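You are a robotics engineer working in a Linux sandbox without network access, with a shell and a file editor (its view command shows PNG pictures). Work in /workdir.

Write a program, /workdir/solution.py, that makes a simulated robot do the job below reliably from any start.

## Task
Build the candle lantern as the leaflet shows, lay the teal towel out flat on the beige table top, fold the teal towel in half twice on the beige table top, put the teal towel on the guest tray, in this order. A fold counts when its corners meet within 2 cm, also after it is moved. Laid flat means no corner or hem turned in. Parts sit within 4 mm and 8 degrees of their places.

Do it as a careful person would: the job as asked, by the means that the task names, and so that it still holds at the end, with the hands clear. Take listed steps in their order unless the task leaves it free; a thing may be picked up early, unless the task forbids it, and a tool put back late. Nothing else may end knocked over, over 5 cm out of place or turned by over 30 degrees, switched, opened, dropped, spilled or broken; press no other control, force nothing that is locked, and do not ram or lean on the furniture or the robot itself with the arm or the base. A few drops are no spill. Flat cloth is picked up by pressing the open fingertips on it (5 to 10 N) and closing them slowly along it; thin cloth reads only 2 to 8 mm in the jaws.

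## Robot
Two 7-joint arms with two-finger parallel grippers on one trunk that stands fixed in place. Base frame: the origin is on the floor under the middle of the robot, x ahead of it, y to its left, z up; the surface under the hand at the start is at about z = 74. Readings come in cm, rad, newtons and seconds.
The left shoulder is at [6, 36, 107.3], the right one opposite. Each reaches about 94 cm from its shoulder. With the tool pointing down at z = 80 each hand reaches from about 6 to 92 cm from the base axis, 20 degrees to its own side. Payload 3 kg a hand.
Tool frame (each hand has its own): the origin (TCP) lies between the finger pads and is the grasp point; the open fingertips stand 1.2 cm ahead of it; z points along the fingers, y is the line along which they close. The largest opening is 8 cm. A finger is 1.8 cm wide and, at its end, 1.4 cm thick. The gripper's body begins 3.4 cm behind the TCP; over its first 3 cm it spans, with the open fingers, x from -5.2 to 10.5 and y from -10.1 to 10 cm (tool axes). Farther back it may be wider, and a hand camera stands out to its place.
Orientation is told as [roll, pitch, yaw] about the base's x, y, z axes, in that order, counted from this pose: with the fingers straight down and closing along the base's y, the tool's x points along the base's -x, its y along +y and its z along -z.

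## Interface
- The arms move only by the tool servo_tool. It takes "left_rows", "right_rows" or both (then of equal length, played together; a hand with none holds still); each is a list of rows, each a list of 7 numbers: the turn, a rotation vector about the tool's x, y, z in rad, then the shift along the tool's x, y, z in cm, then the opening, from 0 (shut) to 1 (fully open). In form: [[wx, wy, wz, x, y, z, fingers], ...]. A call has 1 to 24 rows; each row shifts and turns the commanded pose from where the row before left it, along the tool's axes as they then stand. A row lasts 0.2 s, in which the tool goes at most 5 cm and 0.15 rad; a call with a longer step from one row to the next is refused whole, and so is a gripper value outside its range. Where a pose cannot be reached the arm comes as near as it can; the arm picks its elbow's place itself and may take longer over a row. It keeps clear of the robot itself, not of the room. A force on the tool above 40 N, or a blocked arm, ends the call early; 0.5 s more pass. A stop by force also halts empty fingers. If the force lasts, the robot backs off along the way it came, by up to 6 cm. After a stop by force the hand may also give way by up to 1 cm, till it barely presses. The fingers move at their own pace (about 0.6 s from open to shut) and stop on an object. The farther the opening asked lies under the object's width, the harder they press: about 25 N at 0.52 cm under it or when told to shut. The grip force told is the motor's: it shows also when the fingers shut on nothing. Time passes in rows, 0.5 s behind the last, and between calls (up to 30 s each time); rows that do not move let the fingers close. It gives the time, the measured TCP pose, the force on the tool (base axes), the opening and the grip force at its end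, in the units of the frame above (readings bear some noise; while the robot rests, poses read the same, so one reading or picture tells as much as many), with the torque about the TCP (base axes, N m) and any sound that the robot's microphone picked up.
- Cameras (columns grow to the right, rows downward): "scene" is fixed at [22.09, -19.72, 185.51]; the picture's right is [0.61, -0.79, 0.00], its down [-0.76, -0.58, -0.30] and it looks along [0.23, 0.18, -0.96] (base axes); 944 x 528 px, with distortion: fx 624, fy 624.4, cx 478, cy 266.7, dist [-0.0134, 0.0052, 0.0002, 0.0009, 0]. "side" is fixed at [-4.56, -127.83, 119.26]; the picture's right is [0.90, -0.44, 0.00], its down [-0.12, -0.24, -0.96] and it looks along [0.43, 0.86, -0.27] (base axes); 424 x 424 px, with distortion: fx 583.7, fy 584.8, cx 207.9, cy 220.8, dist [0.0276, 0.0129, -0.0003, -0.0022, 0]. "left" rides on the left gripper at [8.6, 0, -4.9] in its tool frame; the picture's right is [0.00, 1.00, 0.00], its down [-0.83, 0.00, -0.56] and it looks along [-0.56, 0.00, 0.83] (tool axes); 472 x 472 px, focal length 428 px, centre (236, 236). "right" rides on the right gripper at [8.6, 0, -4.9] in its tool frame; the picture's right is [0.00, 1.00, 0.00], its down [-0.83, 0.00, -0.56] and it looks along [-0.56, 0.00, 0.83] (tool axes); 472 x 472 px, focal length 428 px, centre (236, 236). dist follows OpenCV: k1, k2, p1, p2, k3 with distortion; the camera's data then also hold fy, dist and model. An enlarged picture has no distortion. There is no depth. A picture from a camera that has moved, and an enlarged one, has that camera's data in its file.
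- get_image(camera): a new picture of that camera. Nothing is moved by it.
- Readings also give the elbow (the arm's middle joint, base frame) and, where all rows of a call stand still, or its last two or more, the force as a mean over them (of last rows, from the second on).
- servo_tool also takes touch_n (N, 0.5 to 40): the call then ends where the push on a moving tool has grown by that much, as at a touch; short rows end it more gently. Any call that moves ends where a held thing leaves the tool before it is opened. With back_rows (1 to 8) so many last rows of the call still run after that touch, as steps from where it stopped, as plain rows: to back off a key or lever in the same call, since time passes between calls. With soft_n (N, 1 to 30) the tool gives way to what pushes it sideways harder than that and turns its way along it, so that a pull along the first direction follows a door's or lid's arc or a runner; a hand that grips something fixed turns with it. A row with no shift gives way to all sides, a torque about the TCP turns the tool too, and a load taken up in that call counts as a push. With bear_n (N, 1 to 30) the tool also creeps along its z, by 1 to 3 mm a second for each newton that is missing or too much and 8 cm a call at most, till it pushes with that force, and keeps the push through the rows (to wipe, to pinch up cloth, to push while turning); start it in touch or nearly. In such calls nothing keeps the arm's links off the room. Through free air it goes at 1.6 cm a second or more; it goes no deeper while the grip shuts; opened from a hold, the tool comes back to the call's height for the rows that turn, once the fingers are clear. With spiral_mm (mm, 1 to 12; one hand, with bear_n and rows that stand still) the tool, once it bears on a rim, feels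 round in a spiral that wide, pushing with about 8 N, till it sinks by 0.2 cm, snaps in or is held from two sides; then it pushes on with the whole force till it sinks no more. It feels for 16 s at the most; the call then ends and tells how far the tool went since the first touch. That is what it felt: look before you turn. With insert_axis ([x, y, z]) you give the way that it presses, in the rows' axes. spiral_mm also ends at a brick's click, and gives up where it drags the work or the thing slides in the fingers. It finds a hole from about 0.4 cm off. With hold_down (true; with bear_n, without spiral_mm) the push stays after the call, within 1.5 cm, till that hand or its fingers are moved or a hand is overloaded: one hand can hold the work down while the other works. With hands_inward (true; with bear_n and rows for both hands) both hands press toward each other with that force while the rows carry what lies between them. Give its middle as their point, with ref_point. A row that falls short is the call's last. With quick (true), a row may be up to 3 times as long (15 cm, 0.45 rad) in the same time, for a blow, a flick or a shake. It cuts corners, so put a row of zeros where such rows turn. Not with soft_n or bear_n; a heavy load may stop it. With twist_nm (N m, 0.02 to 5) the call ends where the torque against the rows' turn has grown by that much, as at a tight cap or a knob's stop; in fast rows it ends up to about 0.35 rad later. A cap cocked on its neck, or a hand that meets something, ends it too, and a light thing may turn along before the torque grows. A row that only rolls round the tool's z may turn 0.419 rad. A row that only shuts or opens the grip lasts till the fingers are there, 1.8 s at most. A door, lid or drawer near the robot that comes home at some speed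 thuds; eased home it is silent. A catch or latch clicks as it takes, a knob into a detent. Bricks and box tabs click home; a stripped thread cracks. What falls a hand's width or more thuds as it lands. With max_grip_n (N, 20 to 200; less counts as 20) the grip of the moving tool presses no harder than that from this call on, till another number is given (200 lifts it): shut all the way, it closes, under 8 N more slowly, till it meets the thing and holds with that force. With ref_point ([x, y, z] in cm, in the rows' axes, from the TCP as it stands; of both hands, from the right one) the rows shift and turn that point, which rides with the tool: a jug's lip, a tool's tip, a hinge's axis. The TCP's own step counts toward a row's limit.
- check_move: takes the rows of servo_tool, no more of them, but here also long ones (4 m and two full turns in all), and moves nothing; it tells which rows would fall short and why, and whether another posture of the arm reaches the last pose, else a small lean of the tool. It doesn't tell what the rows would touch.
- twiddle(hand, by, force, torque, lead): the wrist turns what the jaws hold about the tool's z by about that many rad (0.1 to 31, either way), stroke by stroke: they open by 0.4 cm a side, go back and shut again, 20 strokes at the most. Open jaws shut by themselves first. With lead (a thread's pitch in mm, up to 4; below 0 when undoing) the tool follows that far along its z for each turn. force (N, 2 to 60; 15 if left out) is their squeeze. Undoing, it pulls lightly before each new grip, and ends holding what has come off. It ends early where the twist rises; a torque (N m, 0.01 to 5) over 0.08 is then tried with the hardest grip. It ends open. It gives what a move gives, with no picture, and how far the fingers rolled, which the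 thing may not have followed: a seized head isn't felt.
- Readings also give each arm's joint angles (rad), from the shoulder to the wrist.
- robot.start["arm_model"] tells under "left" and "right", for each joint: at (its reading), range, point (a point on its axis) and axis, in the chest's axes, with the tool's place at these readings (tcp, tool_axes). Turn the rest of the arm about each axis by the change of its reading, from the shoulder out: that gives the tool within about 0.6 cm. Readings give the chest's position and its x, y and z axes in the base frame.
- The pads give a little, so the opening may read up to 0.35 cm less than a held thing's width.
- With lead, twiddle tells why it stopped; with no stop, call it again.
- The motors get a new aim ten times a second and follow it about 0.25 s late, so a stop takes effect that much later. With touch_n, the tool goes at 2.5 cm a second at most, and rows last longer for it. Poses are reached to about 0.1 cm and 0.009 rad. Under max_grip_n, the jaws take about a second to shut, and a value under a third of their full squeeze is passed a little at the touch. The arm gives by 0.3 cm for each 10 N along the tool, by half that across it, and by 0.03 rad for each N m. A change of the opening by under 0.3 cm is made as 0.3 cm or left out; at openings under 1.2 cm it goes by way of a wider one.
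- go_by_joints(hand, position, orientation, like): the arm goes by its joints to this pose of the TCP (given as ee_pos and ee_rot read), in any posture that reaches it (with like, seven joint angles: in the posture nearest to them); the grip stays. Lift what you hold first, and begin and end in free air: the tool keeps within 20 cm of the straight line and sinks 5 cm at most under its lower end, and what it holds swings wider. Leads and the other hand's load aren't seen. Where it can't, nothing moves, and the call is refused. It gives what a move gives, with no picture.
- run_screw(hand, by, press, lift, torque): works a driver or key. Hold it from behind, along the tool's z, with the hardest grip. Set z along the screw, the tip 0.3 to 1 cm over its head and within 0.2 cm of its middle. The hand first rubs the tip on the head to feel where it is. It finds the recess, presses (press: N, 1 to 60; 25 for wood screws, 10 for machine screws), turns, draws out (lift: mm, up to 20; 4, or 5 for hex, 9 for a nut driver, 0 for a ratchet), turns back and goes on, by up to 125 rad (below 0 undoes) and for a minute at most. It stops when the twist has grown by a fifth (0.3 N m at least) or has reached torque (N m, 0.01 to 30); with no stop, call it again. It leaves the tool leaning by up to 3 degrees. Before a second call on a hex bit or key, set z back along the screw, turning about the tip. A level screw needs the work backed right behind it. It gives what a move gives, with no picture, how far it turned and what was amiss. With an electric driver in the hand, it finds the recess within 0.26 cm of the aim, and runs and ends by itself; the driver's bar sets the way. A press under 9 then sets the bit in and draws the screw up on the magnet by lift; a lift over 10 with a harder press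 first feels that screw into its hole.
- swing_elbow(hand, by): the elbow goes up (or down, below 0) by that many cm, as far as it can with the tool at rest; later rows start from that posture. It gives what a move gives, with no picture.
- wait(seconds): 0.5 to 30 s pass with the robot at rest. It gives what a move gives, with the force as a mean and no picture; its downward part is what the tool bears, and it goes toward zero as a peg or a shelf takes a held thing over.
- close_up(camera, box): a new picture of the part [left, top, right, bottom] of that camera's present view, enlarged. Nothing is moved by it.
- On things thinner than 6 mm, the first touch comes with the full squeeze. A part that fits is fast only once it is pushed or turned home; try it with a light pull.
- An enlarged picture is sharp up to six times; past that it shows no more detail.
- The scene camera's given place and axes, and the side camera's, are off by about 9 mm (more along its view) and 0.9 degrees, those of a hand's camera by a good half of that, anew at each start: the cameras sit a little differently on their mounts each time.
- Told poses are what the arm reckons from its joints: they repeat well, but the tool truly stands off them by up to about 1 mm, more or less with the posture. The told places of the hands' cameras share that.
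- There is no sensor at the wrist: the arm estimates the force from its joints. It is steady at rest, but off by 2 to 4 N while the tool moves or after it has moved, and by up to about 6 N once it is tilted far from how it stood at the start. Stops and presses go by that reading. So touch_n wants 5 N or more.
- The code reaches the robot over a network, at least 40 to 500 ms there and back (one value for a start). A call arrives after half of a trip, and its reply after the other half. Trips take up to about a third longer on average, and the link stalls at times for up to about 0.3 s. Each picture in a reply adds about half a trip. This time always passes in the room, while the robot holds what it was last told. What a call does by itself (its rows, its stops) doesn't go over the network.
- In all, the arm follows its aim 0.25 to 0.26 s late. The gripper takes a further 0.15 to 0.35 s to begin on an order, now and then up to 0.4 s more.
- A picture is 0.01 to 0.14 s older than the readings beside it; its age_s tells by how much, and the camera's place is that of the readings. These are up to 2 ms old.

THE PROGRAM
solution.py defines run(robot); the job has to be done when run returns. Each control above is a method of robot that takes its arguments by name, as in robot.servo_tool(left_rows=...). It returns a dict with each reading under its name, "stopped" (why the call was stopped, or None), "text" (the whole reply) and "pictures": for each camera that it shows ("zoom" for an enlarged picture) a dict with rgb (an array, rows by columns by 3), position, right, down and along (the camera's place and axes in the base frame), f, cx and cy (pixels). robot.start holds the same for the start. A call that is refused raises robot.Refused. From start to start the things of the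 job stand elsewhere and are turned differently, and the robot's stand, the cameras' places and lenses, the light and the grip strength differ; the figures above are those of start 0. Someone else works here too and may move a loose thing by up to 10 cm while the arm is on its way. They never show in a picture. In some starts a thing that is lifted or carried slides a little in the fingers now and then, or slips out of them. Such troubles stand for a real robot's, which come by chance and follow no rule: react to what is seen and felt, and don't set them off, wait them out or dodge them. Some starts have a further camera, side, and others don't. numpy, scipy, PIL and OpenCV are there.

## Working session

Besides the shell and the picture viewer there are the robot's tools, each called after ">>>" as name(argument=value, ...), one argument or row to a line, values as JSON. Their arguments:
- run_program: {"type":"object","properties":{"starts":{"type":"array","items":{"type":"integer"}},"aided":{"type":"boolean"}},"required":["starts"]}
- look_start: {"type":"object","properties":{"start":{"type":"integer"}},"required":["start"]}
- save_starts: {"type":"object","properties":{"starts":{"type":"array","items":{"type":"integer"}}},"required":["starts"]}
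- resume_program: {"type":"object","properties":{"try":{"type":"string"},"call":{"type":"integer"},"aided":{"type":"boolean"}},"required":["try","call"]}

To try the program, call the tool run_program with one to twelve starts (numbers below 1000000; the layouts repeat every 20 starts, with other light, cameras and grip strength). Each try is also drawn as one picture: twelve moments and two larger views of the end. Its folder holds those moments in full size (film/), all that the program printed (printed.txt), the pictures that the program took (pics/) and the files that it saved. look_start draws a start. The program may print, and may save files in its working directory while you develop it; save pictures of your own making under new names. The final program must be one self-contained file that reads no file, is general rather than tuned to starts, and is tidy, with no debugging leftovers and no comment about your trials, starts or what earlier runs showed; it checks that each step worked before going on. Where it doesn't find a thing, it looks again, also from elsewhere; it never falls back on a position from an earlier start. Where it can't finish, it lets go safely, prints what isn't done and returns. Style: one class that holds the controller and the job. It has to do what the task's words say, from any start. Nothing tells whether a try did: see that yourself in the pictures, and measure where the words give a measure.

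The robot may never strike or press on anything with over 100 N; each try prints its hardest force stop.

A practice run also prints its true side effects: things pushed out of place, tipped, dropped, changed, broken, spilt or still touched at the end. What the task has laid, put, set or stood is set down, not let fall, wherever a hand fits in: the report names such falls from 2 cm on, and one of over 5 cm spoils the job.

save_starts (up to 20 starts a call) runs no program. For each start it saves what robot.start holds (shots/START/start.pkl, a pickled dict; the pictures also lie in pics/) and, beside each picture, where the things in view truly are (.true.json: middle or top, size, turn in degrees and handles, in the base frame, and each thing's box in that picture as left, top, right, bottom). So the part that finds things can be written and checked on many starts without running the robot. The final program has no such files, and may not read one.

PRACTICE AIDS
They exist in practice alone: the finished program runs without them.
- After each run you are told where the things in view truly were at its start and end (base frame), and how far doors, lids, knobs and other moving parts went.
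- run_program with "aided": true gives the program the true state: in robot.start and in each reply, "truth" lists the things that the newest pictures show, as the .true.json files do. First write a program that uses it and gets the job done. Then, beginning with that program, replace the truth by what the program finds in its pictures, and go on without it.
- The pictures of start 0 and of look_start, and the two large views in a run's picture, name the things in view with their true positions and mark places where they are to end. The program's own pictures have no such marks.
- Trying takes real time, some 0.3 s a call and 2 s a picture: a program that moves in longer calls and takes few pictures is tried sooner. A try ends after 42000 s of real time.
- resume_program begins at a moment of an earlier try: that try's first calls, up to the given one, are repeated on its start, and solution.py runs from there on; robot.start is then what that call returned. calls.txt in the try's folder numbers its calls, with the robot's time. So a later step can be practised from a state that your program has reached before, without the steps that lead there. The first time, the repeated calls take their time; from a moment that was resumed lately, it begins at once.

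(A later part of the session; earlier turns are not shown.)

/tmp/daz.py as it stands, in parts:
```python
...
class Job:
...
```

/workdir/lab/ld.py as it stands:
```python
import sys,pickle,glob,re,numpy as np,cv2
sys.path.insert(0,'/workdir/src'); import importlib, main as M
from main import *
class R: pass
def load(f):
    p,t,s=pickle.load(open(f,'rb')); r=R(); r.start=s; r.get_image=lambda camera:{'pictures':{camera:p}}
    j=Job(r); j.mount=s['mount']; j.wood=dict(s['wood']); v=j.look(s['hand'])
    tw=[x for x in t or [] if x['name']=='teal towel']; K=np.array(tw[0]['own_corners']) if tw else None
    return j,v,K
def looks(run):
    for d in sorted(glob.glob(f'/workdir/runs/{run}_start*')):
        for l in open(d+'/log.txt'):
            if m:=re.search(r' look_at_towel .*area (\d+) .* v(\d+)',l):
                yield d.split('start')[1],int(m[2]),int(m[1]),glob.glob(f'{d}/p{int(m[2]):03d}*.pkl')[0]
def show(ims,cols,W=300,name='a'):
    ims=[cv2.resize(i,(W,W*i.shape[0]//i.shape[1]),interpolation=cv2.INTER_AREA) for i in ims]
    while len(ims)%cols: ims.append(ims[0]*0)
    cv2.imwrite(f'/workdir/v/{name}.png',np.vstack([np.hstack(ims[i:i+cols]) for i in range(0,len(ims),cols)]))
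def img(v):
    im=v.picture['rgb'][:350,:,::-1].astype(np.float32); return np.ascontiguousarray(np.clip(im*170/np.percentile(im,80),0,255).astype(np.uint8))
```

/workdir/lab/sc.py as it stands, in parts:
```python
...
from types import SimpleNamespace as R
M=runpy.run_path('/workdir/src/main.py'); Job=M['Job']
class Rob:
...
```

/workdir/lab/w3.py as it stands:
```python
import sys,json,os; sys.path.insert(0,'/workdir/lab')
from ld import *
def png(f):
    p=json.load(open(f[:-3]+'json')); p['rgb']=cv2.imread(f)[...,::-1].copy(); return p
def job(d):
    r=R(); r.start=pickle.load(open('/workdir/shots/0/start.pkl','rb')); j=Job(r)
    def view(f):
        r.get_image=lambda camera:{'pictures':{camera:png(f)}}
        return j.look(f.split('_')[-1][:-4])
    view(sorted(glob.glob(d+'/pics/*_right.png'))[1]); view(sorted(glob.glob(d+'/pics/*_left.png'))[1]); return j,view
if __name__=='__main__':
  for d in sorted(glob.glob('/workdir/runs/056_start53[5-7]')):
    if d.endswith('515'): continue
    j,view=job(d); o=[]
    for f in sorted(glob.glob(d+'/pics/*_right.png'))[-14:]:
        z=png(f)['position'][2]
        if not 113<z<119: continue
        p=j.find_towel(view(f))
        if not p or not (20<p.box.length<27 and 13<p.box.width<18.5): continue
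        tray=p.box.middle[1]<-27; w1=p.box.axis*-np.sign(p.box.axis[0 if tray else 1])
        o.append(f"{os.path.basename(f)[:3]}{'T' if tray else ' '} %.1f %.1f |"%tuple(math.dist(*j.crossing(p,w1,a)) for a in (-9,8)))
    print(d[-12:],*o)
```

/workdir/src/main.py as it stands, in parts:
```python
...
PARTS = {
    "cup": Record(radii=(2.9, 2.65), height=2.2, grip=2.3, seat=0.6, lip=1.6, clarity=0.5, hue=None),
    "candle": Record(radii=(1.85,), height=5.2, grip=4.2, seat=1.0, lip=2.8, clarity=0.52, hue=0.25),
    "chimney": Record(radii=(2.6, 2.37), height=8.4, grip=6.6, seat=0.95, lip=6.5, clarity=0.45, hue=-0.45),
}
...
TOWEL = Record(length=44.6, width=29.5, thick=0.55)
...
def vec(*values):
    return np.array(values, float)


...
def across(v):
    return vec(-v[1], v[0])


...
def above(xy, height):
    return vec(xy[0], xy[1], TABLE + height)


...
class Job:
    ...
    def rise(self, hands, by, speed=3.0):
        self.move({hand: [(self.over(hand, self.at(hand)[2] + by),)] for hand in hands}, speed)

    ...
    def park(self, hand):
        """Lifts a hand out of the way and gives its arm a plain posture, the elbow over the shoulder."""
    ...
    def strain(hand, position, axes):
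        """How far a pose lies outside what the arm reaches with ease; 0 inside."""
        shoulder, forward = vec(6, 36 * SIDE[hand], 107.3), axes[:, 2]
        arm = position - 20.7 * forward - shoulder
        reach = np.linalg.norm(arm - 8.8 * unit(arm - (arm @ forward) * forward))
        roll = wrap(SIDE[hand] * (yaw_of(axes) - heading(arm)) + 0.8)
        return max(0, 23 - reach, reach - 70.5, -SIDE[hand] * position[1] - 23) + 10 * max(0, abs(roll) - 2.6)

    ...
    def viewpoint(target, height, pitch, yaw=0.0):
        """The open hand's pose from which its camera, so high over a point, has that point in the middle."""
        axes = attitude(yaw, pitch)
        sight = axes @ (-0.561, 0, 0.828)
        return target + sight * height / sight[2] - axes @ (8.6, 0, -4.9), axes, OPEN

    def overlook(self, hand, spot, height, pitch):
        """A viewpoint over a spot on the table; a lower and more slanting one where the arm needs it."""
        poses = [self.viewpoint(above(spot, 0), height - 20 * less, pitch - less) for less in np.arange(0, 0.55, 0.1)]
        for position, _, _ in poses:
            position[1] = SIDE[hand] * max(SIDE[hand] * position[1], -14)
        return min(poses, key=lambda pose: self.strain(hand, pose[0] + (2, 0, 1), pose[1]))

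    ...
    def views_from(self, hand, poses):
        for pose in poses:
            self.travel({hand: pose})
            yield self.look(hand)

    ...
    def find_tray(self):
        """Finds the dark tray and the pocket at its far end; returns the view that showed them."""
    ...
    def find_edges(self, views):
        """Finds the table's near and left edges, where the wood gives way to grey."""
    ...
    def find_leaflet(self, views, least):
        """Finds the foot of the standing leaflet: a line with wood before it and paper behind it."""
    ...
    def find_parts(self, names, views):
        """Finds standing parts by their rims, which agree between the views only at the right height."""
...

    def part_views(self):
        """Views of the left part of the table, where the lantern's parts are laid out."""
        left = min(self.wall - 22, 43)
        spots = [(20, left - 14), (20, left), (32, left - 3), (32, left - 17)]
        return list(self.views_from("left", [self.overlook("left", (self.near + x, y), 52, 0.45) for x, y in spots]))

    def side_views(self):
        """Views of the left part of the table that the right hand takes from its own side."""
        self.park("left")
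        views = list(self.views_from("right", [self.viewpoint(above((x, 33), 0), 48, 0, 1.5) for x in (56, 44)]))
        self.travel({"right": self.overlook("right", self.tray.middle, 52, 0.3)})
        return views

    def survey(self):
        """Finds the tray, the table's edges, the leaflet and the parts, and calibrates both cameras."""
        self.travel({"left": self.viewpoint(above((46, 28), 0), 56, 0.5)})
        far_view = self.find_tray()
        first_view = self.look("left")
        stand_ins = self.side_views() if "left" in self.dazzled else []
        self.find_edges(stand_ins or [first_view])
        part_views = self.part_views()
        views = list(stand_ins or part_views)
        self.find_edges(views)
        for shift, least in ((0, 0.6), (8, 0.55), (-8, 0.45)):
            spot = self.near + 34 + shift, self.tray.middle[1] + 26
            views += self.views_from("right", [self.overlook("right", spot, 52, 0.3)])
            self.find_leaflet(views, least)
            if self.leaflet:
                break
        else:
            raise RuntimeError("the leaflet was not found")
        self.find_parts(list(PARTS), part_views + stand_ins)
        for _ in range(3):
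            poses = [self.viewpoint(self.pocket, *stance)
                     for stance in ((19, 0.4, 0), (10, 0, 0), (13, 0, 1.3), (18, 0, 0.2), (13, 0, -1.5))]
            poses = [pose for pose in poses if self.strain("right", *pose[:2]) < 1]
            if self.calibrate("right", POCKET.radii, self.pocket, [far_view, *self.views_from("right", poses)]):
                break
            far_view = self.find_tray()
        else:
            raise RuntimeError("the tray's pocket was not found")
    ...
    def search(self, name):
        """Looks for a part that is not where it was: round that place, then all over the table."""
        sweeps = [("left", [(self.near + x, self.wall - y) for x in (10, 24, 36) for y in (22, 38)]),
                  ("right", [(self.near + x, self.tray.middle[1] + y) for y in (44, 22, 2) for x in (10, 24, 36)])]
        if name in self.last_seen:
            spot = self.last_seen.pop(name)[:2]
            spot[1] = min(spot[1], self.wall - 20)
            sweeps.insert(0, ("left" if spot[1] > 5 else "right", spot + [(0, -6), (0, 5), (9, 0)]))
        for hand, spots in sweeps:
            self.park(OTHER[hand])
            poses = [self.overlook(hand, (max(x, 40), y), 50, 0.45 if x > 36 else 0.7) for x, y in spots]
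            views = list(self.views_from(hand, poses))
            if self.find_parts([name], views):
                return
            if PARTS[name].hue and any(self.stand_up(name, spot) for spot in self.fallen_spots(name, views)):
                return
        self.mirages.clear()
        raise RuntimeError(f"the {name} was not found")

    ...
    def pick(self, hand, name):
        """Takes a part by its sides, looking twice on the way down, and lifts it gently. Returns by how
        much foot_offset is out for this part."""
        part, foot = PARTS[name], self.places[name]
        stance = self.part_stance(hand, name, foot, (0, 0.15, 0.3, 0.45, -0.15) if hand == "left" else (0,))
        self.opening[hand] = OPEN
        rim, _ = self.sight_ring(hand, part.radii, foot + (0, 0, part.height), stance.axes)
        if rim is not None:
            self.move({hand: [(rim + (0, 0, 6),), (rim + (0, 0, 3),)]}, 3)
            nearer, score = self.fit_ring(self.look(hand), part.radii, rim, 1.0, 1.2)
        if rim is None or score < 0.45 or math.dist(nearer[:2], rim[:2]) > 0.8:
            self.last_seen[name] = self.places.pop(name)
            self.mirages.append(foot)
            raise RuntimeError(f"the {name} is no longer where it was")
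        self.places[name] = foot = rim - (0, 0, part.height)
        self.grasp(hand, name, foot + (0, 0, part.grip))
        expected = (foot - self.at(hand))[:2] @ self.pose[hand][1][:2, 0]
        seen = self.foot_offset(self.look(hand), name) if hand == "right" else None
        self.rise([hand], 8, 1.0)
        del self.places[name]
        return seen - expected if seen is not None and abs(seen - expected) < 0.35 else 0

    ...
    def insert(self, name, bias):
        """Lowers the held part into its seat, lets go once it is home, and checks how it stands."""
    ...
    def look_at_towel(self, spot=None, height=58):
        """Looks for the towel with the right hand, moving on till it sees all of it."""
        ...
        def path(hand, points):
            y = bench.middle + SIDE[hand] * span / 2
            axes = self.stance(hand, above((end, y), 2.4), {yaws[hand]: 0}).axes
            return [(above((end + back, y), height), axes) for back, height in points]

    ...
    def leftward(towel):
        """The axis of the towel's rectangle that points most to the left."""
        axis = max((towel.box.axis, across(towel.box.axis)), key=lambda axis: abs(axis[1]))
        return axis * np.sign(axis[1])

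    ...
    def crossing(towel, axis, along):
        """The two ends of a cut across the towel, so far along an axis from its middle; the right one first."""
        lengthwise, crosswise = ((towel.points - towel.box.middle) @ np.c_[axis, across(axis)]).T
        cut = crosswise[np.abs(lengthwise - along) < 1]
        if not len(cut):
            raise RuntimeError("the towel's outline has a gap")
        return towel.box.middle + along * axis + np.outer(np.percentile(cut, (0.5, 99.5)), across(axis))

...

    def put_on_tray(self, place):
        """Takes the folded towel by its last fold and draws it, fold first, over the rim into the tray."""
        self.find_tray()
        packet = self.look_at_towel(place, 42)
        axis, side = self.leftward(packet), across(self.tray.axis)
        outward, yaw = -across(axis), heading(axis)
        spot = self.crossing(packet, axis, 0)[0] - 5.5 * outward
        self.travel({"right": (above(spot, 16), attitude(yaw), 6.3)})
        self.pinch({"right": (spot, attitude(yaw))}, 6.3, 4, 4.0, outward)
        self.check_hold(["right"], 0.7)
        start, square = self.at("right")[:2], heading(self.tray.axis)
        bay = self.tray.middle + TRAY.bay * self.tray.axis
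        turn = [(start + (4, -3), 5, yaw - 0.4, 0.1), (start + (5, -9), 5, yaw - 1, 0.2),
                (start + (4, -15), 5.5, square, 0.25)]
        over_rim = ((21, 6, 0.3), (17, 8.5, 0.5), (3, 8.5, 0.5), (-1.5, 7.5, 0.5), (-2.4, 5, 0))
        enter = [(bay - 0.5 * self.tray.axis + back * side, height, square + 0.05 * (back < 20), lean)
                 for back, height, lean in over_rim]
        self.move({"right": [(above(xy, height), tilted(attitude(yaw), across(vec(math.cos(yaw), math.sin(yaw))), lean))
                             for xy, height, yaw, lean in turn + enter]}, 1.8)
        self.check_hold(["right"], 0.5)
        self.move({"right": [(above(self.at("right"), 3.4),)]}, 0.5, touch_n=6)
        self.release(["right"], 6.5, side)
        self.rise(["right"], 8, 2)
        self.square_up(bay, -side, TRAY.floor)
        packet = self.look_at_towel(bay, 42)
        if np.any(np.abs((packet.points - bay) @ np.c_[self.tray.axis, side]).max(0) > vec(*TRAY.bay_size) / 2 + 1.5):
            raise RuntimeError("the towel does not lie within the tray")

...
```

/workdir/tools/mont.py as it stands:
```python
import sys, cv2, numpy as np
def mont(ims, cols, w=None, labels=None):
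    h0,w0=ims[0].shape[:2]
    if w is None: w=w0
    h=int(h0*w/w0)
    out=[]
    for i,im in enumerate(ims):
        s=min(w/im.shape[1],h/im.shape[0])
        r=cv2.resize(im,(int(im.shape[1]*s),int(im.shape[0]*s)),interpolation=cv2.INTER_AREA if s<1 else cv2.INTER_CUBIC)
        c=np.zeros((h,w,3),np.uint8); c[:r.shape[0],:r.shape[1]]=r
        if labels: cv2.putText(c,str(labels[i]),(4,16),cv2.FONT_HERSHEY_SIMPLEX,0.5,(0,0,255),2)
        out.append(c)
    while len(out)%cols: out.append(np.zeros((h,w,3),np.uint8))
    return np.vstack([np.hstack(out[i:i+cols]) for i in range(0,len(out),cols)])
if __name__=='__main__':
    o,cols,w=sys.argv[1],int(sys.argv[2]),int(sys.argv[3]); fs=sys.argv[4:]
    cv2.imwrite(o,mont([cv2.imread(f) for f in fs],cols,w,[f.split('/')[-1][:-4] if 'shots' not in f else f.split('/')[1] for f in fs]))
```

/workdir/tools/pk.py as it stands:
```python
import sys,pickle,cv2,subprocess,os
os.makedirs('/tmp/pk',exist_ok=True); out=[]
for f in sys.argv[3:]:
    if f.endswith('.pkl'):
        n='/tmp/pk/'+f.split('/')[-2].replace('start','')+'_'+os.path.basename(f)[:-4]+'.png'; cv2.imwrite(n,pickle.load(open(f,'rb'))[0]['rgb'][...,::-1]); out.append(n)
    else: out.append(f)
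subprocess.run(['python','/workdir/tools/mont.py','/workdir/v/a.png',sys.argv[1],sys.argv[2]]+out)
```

```bash
cd /workdir; python3 - <<'EOF'
s=open('src/main.py').read()
def rep(a,b,n=1):
    global s
    assert s.count(a)==n,(a,s.count(a))
    s=s.replace(a,b)
a=s.index('    def part_views(self):'); b=s.index('    def survey(self):')
s=s[:a]+'''    def part_views(self):
        """Views of the left part of the table, where the lantern's parts are laid out. If the left camera
        is dazzled, the right hand takes them from its own side."""
        if "left" in self.dazzled:
            self.park("left")
            poses = [self.viewpoint(above((x, 33), 0), 48, 0, yaw) for x, yaw in ((60, 1.1), (56, 1.5), (44, 1.5))]
            views = list(self.views_from("right", poses))
            self.park("right")
            return views
        left = min(self.wall - 22, 43)
        spots = [(20, left - 14), (20, left), (32, left - 3), (32, left - 17)]
        return list(self.views_from("left", [self.overlook("left", (self.near + x, y), 52, 0.45) for x, y in spots]))

'''+s[b:]
rep('''        stand_ins = self.side_views() if "left" in self.dazzled else []
        self.find_edges(stand_ins or [first_view])
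        part_views = self.part_views()
        views = list(stand_ins or part_views)
        self.find_edges(views)
''','''        if "left" not in self.dazzled:
            self.find_edges([first_view])
        views = self.part_views()
        self.find_edges(views)
''')
rep('''        self.find_parts(list(PARTS), part_views + stand_ins)
''','')
rep('''        self.find_tray()
        self.park("right")
        for name in sorted(''','''        self.find_tray()
        self.park("right")
        self.find_parts(list(PARTS), views[:4])
        for name in sorted(''')
rep('''            poses = [self.overlook(hand, (max(x, 40), y), 50, 0.45 if x > 36 else 0.7) for x, y in spots]
            views = list(self.views_from(hand, poses))
''','''            poses = [self.overlook(hand, (max(x, 40), y), 50, 0.45 if x > 36 else 0.7) for x, y in spots]
            views = self.part_views() if hand == "left" and hand in self.dazzled else list(self.views_from(hand, poses))
''')
rep('''        """Takes a part by its sides, looking twice on the way down, and lifts it gently. Returns by how
        much foot_offset is out for this part."""''','''        """Takes a part by its sides, looking twice on the way down, and lifts it gently. A dazzled camera
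        may not show the white candle, which is then taken where the other one saw it. Returns by how
        much foot_offset is out for this part."""''')
rep('''        if rim is None or score < 0.45 or math.dist(nearer[:2], rim[:2]) > 0.8:
            self.last_seen[name] = self.places.pop(name)
            self.mirages.append(foot)
            raise RuntimeError(f"the {name} is no longer where it was")
        self.places[name] = foot = rim - (0, 0, part.height)
''','''        if rim is not None and score > 0.45 and math.dist(nearer[:2], rim[:2]) < 0.8:
            self.places[name] = foot = rim - (0, 0, part.height)
        else:
            self.last_seen[name] = self.places.pop(name)
            if name != "candle" or hand not in self.dazzled:
                self.mirages.append(foot)
                raise RuntimeError(f"the {name} is no longer where it was")
''')
rep('''        self.rise([hand], 8, 1.0)
        del self.places[name]
''','''        self.rise([hand], 8, 1.0)
        self.places.pop(name, None)
''')
rep('''    def put_on_tray(self, place):''','''    def check_overhang(self, packet, way):
        """Upper layers that overhang the lower ones hide them, but widen the free end, which lies that way."""
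        axis = packet.box.axis * np.sign(packet.box.axis @ way)
        if math.dist(*self.crossing(packet, axis, 9)) > TOWEL.width / 2 + 1.55:
            raise RuntimeError("the folded towel's upper layers overhang the lower ones")

    def put_on_tray(self, place):''')
rep('''        axis, side = self.leftward(packet), across(self.tray.axis)
''','''        axis, side = self.leftward(packet), across(self.tray.axis)
        self.check_overhang(packet, axis)
''')
rep('''        packet = self.look_at_towel(bay, 42)
        if np.any(''','''        packet = self.look_at_towel(bay, 42)
        self.check_overhang(packet, self.tray.axis)
        if np.any(''')
open('src/main.py','w').write(s)
EOF
awk 'length>120' src/main.py; diff src/main_v11.py src/main.py
cat > lab/dz.py <<'EOF'
import sys; sys.path.insert(0,'/workdir/lab')
from w3 import *
d='/workdir/runs/056_start515'; j,view=job(d); print(j.dazzled,j.wood)
V=[view(f'{d}/pics/{n}_right.png') for n in('009','012','025')]
j.tray=Record(middle=vec(60.4,-33.5),axis=vec(1,0)); j.pocket=vec(73.9,-33.5,75.5); j.find_edges(V[:2]); print(j.near,j.wall); j.find_leaflet(V,0.4); print(j.leaflet)
print(j.find_parts(list(PARTS),V))
for x,yaw in ((60,1.1),(56,1.5),(44,1.5)):
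    p=j.viewpoint(above((x,33),0),48,0,yaw); print(p[0],j.strain('right',*p[:2]))
EOF
python3 lab/dz.py; python3 tools/pk.py 4 400 runs/056_start515/pics/{043,046,048,050,058,060,063,065,067,070,072,074}_left.png
```

```text
36a37,38
> WOOD = (0.2, -0.35)                             # the wood's red and blue over its green, as logarithms
> WHITE = math.log(258)                           # a colour above this is overexposed
124a127
>         self.dazzled = set()                                  # the hands whose cameras overexpose the table
227c230
<         home = vec(58, min(self.wall - 15, 42) if hand == "left" else -38, TABLE + 44)
---
>         home = vec(58, min(self.wall - 15 if self.wall else 36, 42) if hand == "left" else -38, TABLE + 44)
300,301c303,309
<             self.wood[hand] = np.median(tint[(tint[..., 0] > 0.05) & (tint[..., 1] < -0.2)
<                                              & (green >= np.median(green))], 0)
---
>             wood = (tint[..., 0] > 0.05) & (tint[..., 1] < -0.2) & (green >= np.median(green))
>             if np.mean(green > WHITE) > 0.15 or wood.mean() < 0.01:
>                 self.dazzled.add(hand)
>             self.wood[hand] = (*WOOD, WHITE) if hand in self.dazzled else np.median(tint[wood], 0)
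>         tint -= self.wood[hand]
>         if hand in self.dazzled:
>             tint[red > WHITE, 0] = 0
306c314
<         return Record(hand=hand, picture=picture, tint=tint - self.wood[hand], free=free,
---
>         return Record(hand=hand, picture=picture, tint=tint, free=free,
432a441,442
>             if not wood.any():
>                 raise RuntimeError("the table's edges were not found")
540c550,557
<         """Views of the left part of the table, where the lantern's parts are laid out."""
---
>         """Views of the left part of the table, where the lantern's parts are laid out. If the left camera
>         is dazzled, the right hand takes them from its own side."""
>         if "left" in self.dazzled:
>             self.park("left")
>             poses = [self.viewpoint(above((x, 33), 0), 48, 0, yaw) for x, yaw in ((60, 1.1), (56, 1.5), (44, 1.5))]
>             views = list(self.views_from("right", poses))
>             self.park("right")
>             return views
549c566,568
<         self.find_edges([self.look("left")])
---
>         first_view = self.look("left")
>         if "left" not in self.dazzled:
>             self.find_edges([first_view])
560d578
<         self.find_parts(list(PARTS), views[:4])
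571a590
>         self.find_parts(list(PARTS), views[:4])
681c700
<             views = list(self.views_from(hand, poses))
---
>             views = self.part_views() if hand == "left" and hand in self.dazzled else list(self.views_from(hand, poses))
738c757,758
<         """Takes a part by its sides, looking twice on the way down, and lifts it gently. Returns by how
---
>         """Takes a part by its sides, looking twice on the way down, and lifts it gently. A dazzled camera
>         may not show the white candle, which is then taken where the other one saw it. Returns by how
747c767,769
<         if rim is None or score < 0.45 or math.dist(nearer[:2], rim[:2]) > 0.8:
---
>         if rim is not None and score > 0.45 and math.dist(nearer[:2], rim[:2]) < 0.8:
>             self.places[name] = foot = rim - (0, 0, part.height)
>         else:
749,751c771,773
<             self.mirages.append(foot)
<             raise RuntimeError(f"the {name} is no longer where it was")
<         self.places[name] = foot = rim - (0, 0, part.height)
---
>             if name != "candle" or hand not in self.dazzled:
>                 self.mirages.append(foot)
>                 raise RuntimeError(f"the {name} is no longer where it was")
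756c778
<         del self.places[name]
---
>         self.places.pop(name, None)
1307a1330,1335
>     def check_overhang(self, packet, way):
>         """Upper layers that overhang the lower ones hide them, but widen the free end, which lies that way."""
>         axis = packet.box.axis * np.sign(packet.box.axis @ way)
>         if math.dist(*self.crossing(packet, axis, 9)) > TOWEL.width / 2 + 1.55:
>             raise RuntimeError("the folded towel's upper layers overhang the lower ones")
> 
1312a1341
>         self.check_overhang(packet, axis)
1332a1362
>         self.check_overhang(packet, self.tray.axis)
1389c1419
<             except (RuntimeError, self.robot.Refused) as trouble:
---
>             except Exception as trouble:
{'left'} {'right': array([ 0.219944  , -0.34670925,  5.044685  ], dtype=float32), 'left': (0.2, -0.35, 5.552959584921617)}
37.599999999999916 65.60000000000201
namespace(foot=array([8.16000000e+01, 1.08002496e-12]), back=array([ 0.9945219 , -0.10452846]))
{'cup': array([51.8, 31. , 74. ]), 'candle': array([58.1, 40.3, 74. ]), 'chimney': array([50.9, 27.1, 74. ])}
[ 49.14919191  11.68077002 117.1       ] 0
[ 54.30784311   9.13818515 117.1       ] 0
[ 42.30784311   9.13818515 117.1       ] 0
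```

View /workdir/v/a.png

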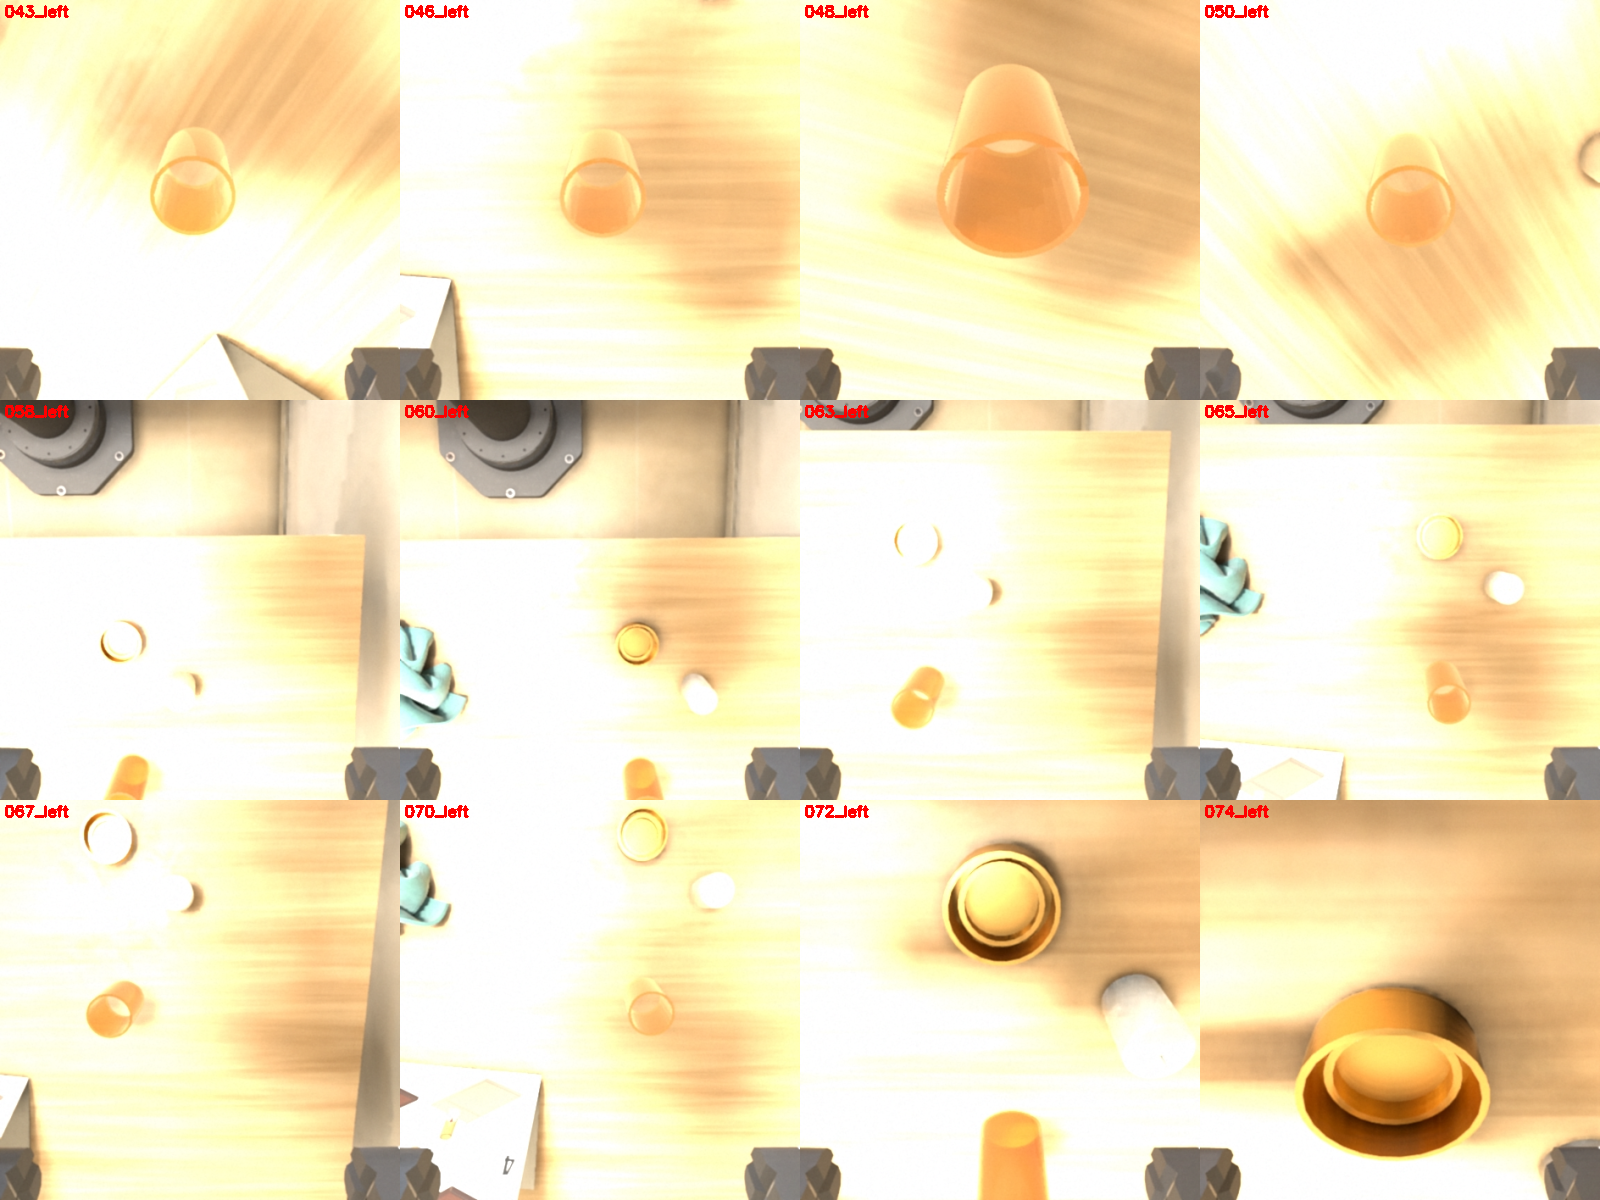

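```bash
cd /workdir; python3 - <<'EOF'
s=open('src/main.py').read()
a='''            poses = [self.viewpoint(above((x, 33), 0), 48, 0, yaw) for x, yaw in ((60, 1.1), (56, 1.5), (44, 1.5))]
'''
b='''            poses = [self.viewpoint(above((x, 33), 0), 48, 0, yaw)
                     for x, yaw in ((62, 1.0), (62, 1.4), (46, 1.7), (46, 1.2))]
'''
assert a in s; open('src/main.py','w').write(s.replace(a,b))
EOF
python3 - <<'EOF'
import sys; sys.path.insert(0,'/workdir/src')
from main import *
for x,yaw in ((62, 1.0), (62, 1.4), (46, 1.7), (46, 1.2)):
    p=Job.viewpoint(above((x,33),0),48,0,yaw); print(p[0].round(1),Job.strain('right',*p[:2]))
EOF
cp src/main.py solution.py; cp src/main.py src/main_v13.py; timeout 280 python3 tools/mock.py 2 2>&1 | tail -8 | cut -c1-200
sed 's/if np.mean(green > WHITE) > 0.15 or/if hand == "left" or/; s/if rim is not None and score > 0.45/if rim is not None and (name, hand) != ("candle", "left") and score > 0.45/' solution.py > /tmp/daz.py; SOL=/tmp/daz.py timeout 280 python3 tools/mock.py 15 2>&1 | tail -8 | cut -c1-200
```

```text
[ 49.1  12.9 117.1] 0
[ 57.9   9.4 117.1] 0
[ 49.1   9.3 117.1] 0
[ 37.3  10.7 117.1] 0
The cup stands in its seat.
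The candle stands in its seat.
The chimney stands in its seat.
The towel lies flat, 44.6 by 29.6 cm.
The folded towel's corners meet within 1.0 cm.
The folded towel's corners meet within 0.9 cm.
Done: the lantern is built and the folded towel lies on the tray.
The cup stands in its seat.
The candle stands in its seat.
The chimney stands in its seat.
The towel lies flat, 44.6 by 29.6 cm.
The folded towel's corners meet within 0.9 cm.
The folded towel's corners meet within 0.9 cm.
Done: the lantern is built and the folded towel lies on the tray.
```

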